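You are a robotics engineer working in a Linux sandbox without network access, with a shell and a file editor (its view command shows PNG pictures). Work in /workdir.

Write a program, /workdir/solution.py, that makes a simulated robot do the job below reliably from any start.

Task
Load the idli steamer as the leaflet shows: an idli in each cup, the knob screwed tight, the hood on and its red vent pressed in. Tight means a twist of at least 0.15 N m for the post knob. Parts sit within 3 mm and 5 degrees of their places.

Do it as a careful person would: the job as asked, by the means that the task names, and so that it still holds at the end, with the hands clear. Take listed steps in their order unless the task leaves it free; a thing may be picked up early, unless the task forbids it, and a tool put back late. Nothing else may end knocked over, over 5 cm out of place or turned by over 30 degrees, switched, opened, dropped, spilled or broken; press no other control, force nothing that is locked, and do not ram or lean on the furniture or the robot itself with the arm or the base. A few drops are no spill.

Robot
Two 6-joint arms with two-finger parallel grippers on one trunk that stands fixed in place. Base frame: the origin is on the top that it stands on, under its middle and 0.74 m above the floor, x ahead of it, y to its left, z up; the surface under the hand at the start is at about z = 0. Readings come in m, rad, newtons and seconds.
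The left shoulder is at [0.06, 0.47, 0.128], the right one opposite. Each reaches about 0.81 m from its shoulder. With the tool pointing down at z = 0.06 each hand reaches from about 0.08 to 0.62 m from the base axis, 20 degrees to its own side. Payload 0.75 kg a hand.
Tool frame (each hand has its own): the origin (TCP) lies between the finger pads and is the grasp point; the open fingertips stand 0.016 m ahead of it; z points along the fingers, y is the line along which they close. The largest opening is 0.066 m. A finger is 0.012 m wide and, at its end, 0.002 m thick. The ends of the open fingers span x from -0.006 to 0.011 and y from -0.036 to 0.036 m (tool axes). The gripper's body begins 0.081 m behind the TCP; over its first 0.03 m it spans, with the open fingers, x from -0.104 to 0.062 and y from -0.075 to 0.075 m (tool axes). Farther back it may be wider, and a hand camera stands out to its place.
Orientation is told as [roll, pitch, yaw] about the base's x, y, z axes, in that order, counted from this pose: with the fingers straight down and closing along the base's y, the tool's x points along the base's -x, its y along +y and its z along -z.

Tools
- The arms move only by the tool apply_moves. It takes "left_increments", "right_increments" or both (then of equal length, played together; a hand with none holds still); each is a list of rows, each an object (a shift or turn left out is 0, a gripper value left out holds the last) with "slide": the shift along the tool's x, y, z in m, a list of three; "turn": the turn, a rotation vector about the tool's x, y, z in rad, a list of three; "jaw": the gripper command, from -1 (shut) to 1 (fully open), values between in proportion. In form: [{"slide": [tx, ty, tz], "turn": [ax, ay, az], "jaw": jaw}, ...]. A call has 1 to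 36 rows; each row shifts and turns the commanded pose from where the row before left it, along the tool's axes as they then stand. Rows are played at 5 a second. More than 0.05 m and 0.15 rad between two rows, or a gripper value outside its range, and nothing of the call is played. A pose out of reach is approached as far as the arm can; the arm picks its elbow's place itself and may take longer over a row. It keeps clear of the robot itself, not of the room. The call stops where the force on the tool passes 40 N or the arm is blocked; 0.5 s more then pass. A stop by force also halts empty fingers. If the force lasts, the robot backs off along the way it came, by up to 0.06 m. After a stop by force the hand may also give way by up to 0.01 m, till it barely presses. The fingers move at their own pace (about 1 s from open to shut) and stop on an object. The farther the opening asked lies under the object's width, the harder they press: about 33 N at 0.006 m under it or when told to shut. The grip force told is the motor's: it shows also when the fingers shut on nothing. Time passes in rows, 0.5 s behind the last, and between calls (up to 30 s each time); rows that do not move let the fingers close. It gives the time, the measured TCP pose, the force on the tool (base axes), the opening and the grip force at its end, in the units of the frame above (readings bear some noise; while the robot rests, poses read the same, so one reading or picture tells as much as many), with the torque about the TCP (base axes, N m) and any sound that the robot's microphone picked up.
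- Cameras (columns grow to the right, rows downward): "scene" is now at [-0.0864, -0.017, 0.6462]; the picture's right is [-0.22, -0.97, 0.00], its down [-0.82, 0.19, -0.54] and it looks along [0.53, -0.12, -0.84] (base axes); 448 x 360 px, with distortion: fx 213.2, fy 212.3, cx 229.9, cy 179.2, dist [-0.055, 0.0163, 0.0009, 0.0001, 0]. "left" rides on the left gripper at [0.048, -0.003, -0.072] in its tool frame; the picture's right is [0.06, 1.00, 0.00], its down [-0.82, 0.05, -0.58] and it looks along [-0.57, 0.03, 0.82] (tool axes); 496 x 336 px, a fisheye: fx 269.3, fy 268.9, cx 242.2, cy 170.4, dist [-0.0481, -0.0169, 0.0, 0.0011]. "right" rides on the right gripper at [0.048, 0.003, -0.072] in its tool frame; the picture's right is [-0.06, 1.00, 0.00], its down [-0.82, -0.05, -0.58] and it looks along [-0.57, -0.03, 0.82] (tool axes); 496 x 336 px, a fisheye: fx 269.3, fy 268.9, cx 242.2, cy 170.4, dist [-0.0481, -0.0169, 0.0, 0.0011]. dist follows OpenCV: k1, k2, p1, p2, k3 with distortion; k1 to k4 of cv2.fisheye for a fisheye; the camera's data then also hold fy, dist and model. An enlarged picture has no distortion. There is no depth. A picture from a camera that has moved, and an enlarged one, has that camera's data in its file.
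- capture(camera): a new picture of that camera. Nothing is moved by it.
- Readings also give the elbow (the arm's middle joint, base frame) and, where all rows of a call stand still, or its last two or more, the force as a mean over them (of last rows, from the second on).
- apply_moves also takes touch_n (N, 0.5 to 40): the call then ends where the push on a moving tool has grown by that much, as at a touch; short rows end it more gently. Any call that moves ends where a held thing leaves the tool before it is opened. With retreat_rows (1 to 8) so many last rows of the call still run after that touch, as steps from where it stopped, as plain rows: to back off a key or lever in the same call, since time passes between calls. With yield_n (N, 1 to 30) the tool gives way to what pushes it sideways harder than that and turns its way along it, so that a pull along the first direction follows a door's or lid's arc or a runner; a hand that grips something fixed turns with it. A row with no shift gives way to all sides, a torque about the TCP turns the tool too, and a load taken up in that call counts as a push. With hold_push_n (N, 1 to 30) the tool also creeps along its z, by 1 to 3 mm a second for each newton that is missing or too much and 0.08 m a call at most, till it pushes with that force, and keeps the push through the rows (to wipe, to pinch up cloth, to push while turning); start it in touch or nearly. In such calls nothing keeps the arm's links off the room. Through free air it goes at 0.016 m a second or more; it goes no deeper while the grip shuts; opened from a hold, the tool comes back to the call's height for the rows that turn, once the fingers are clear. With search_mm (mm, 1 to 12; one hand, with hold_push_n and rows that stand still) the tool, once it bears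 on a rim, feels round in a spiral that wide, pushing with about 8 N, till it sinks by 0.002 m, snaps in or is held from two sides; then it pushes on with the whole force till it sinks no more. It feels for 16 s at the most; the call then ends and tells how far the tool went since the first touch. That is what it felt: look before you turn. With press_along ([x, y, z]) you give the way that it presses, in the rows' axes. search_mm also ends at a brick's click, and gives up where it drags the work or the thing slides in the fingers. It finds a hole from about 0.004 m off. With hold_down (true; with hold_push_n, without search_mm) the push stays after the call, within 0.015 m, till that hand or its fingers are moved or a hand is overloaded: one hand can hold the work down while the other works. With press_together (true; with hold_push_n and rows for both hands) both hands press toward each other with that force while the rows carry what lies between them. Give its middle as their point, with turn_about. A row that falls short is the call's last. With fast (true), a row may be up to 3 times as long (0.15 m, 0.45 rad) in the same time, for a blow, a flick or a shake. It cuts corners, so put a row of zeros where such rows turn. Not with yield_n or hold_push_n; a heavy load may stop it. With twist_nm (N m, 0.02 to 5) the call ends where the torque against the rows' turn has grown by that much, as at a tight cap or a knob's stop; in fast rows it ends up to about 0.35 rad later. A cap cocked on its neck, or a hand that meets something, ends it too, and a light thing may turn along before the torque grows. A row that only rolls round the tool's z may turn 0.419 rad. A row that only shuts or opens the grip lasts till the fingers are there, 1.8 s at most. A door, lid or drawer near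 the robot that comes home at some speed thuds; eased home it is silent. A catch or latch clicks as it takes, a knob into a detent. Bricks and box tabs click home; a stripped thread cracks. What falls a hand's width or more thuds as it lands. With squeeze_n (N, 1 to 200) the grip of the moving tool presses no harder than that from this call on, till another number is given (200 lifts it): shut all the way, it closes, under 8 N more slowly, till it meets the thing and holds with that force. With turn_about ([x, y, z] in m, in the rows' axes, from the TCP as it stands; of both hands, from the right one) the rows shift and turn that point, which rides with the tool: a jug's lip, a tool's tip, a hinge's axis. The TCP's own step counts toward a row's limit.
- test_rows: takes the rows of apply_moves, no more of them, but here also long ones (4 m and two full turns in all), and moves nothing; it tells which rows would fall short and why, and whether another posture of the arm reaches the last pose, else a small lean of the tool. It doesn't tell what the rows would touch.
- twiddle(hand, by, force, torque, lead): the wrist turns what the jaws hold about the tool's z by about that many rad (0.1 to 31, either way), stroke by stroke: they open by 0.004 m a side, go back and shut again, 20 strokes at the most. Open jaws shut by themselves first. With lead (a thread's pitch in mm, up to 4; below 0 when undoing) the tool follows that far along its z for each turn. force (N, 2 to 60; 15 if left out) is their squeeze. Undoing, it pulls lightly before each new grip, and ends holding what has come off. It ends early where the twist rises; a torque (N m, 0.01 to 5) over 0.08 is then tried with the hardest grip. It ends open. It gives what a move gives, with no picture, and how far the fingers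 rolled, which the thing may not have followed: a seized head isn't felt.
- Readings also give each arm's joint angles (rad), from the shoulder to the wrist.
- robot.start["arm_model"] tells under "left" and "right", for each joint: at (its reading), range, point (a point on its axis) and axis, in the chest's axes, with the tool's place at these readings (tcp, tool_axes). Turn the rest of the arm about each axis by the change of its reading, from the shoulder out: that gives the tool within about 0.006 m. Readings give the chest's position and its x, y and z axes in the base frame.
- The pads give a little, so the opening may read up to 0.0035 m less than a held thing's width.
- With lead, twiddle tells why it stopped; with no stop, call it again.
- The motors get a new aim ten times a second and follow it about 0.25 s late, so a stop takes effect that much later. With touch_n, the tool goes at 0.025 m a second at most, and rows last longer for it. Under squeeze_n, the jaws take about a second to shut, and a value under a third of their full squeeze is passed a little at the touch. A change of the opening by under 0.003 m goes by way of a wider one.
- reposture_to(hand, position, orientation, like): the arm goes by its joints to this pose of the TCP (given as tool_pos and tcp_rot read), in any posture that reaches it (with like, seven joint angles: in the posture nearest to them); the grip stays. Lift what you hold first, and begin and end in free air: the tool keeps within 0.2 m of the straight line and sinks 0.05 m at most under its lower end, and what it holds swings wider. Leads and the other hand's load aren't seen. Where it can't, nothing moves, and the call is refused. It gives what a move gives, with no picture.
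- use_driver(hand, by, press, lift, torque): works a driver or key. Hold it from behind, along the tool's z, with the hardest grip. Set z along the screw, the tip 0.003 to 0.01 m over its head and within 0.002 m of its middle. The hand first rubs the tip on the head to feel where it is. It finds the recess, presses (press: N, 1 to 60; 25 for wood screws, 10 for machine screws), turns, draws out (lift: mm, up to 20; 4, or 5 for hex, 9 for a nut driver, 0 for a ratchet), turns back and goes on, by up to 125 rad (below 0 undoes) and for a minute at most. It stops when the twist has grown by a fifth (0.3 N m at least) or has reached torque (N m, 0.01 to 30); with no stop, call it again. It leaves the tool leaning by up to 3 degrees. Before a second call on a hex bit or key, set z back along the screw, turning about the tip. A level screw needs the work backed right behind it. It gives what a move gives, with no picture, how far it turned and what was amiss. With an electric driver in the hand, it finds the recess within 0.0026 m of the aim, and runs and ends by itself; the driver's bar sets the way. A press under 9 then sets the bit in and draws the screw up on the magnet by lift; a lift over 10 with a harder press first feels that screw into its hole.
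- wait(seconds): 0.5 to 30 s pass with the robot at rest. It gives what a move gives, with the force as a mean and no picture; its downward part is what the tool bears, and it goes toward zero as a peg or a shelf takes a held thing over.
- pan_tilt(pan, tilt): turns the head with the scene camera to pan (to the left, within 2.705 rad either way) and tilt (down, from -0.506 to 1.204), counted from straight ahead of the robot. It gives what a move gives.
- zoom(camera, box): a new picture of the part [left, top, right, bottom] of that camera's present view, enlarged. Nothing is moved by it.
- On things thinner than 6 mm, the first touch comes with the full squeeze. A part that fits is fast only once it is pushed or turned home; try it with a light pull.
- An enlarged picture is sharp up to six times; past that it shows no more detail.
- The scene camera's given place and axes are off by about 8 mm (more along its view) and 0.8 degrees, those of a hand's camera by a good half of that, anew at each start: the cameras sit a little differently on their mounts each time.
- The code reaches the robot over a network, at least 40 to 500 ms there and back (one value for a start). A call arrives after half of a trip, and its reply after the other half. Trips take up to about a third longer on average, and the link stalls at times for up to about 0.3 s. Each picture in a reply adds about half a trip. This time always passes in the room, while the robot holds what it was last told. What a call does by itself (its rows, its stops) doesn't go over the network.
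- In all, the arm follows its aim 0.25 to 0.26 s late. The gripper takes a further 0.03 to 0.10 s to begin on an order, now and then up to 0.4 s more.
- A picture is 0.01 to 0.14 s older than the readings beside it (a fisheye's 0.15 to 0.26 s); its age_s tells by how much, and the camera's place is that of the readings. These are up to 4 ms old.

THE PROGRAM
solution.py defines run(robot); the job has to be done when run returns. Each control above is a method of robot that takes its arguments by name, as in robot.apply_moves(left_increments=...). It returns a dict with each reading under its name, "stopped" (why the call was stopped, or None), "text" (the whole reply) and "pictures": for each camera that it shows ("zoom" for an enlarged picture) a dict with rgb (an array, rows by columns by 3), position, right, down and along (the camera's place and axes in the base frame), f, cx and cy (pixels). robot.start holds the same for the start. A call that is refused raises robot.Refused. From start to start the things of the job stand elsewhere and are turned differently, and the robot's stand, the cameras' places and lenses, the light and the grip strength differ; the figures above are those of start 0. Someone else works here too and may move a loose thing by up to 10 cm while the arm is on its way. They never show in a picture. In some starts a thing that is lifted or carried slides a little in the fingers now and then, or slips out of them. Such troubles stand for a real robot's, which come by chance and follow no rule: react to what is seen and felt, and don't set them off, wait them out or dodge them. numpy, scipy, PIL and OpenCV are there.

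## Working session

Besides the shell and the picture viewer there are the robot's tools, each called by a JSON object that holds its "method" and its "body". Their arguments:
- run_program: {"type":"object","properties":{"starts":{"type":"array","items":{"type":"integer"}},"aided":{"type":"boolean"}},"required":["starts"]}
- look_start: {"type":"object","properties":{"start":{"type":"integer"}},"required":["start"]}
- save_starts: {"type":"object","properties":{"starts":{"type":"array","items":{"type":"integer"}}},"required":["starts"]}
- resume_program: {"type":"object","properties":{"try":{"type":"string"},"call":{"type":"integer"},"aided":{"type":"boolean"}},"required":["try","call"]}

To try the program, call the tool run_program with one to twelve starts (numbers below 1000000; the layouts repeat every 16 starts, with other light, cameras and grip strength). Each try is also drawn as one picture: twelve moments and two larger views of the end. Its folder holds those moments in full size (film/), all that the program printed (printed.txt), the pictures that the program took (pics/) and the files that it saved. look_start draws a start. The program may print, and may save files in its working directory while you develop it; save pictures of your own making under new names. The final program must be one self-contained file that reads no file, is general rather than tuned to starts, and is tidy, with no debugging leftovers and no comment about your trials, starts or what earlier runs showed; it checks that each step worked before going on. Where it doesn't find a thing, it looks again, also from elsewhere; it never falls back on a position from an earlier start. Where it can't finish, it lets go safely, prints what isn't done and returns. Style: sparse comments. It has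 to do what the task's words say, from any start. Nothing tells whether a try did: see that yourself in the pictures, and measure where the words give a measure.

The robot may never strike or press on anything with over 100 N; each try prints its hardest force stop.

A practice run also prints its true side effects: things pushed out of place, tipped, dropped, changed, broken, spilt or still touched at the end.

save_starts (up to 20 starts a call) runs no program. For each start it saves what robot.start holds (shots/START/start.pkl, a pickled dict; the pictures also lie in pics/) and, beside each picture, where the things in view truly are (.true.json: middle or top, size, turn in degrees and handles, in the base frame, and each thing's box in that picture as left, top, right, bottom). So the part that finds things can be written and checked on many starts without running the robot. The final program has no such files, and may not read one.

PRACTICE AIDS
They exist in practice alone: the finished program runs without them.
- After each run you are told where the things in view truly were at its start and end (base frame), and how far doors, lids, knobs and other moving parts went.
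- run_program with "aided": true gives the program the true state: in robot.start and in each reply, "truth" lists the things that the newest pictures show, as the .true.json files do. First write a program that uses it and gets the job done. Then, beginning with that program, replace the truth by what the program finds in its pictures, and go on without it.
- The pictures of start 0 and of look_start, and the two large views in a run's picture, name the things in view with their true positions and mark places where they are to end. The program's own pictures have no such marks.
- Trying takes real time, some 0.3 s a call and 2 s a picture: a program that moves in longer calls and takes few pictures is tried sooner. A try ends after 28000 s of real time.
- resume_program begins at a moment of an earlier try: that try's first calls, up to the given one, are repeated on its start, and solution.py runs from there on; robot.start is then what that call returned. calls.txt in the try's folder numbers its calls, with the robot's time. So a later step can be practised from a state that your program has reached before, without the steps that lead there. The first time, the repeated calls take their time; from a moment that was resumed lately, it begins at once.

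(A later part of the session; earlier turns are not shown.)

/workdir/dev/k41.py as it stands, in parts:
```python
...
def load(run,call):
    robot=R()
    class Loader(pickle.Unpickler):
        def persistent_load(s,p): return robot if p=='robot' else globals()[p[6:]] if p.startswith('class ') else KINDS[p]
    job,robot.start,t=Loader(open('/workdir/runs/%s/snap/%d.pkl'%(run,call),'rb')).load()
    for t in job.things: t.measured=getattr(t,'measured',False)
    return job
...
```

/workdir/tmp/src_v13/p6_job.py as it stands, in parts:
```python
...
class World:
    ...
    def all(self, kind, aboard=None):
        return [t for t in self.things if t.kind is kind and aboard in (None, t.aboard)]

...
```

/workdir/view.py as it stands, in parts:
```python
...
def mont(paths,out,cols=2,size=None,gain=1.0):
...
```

View /workdir/tmp/v.png

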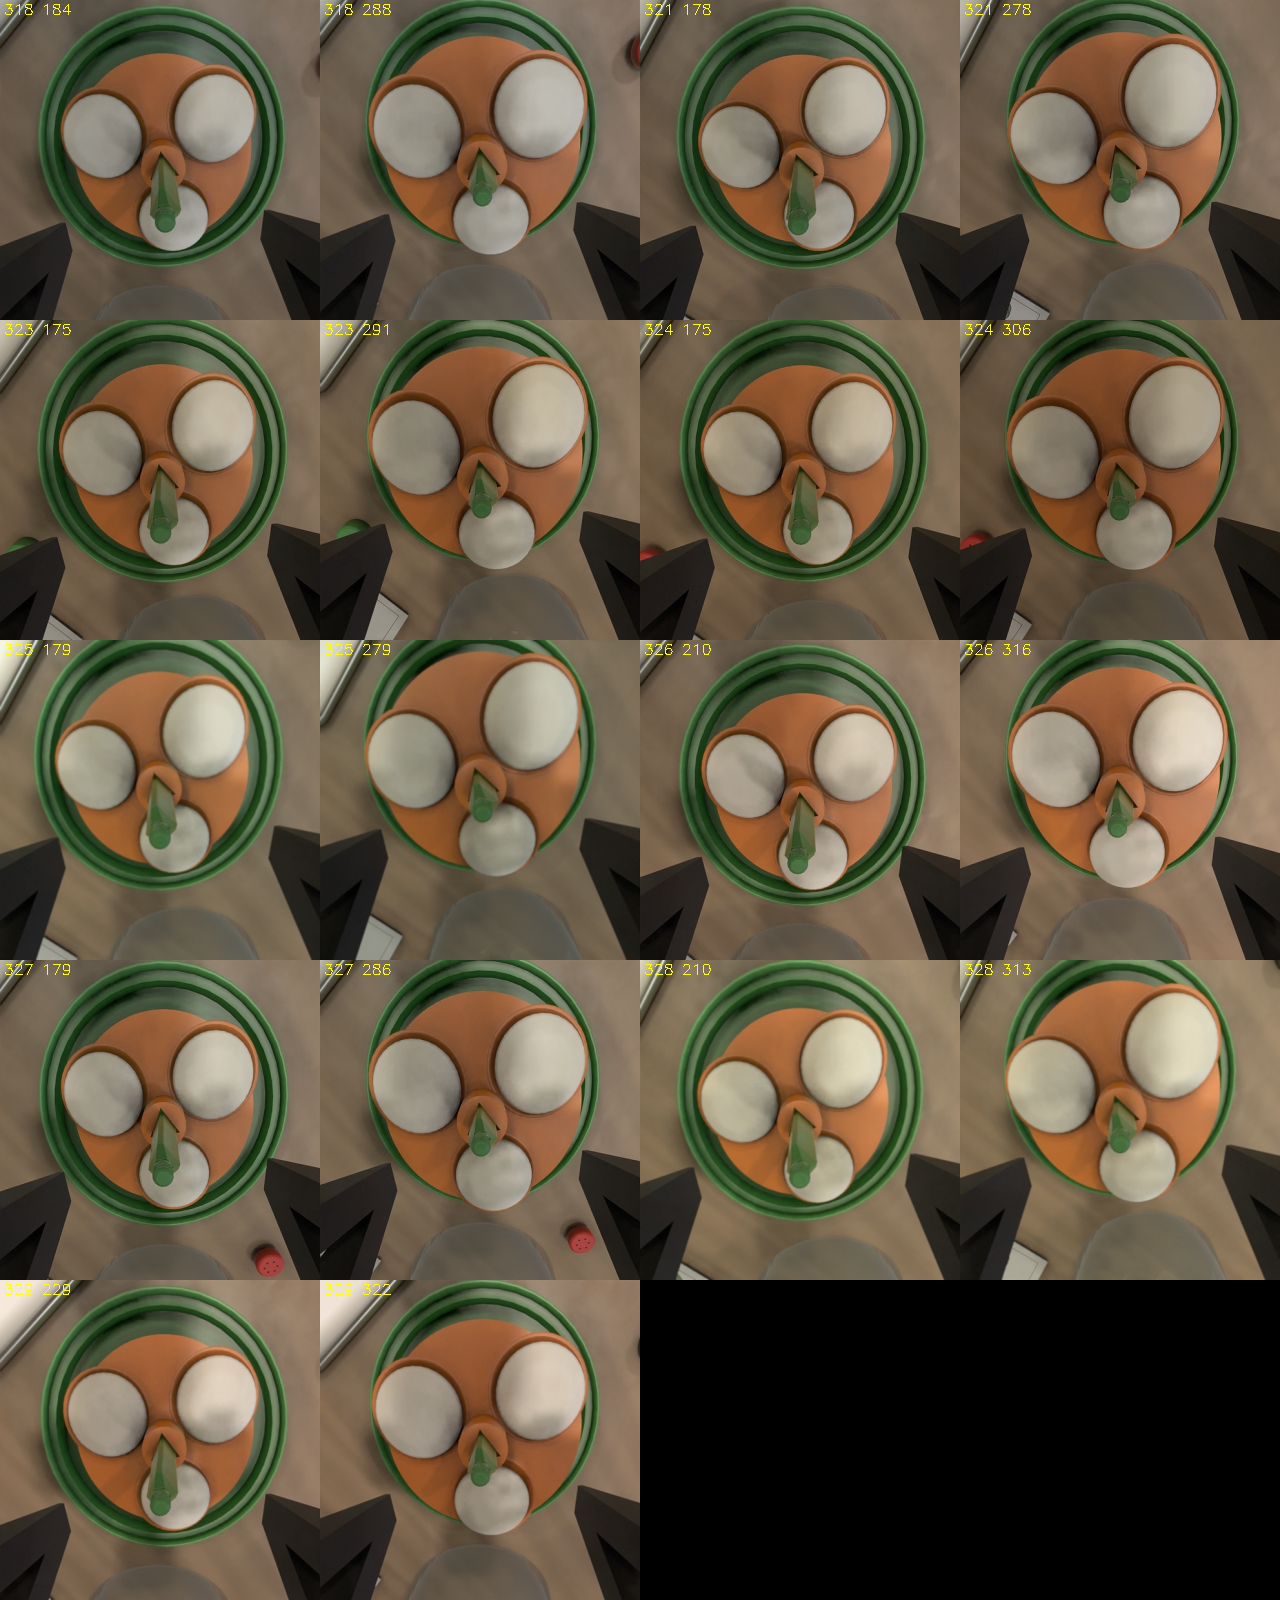

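```bash
cd /workdir && grep -l "platter" shots/5/pics/*.true.json 2>/dev/null | head -1 | xargs -r python3 -c "
import json,sys
d=json.load(open(sys.argv[1])); d=d if isinstance(d,list) else next(v for v in d.values() if isinstance(v,list))
print([ {k:t[k] for k in t if k in('name','middle','top','turn')} for t in d if 'platter' in str(t)])"
python3 - <<'E'
import json,glob,numpy as np,cv2,sys
sys.path.insert(0,'/workdir')
from view import mont
out=[]
for run in ('061_start324','061_start326'):
    fs=sorted(glob.glob('runs/%s/pics/*.json'%run),key=lambda f:int(f.split('/')[-1].split('_')[0]))
    D=[json.load(open(f)) for f in fs]
    head=[d['position'][2]>.55 for d in D]
    for i in range(45 if 0 else 25,len(fs)-7):
        if not head[i] and 'zoom' in fs[i] and D[i]['position'][2]<.2 and all(head[i+1:i+7]):
            before=max(j for j in range(i) if all(head[j:j+6]))
            print(run,fs[i].split('/')[-1],np.round(D[i]['position'],3),np.round(D[i]['along'],2))
            out+=[fs[i][:-5]+'.png',fs[before+0][:-5]+'.png',fs[i+1][:-5]+'.png']
mont(out,'tmp/v.png',3,420,1.2)
E
```

```text
061_start324 185_zoom.json [0.272 0.252 0.197] [ 0.4  -0.38 -0.84]
061_start326 076_zoom.json [ 0.248 -0.072  0.136] [-0.04  0.94 -0.34]
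```

View /workdir/tmp/v.png

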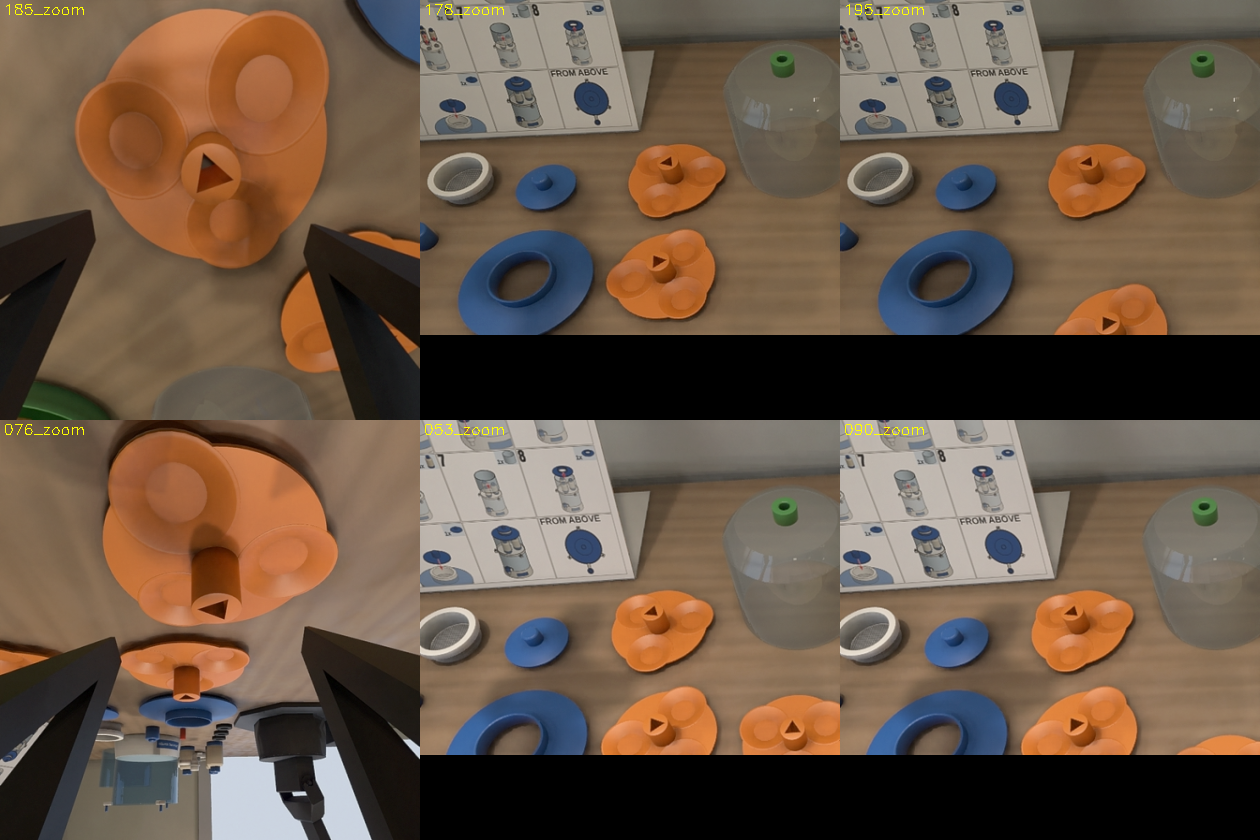

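View /workdir/runs/061_start325/film.png

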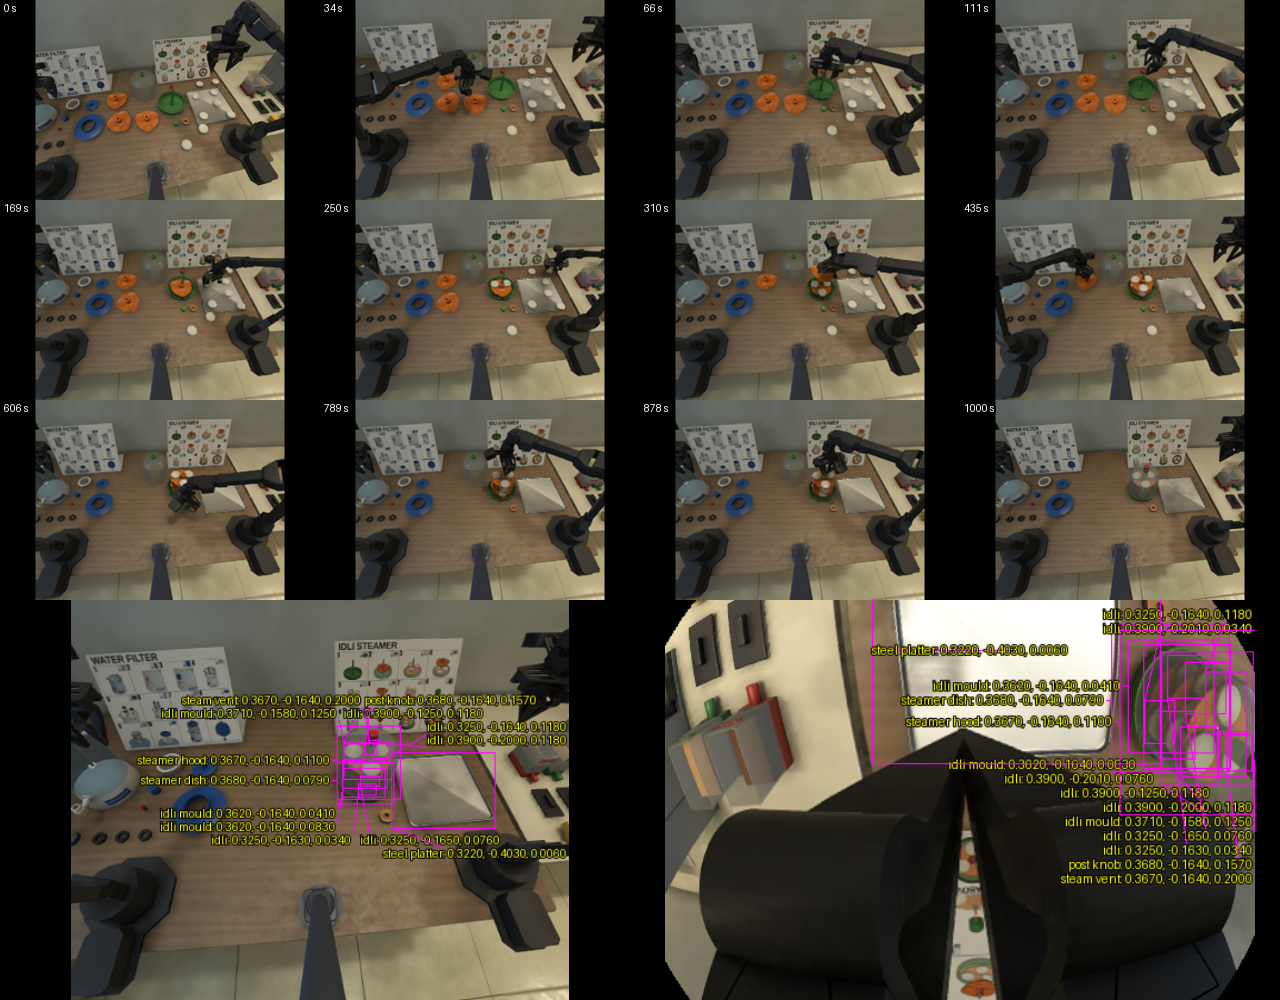

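```bash
cd /workdir && cmp solution.py runs/061_start329/solution.py && cmp solution.py runs/060_start306/solution.py && echo "solution.py is the file that was tried"
```

```text
solution.py is the file that was tried
```

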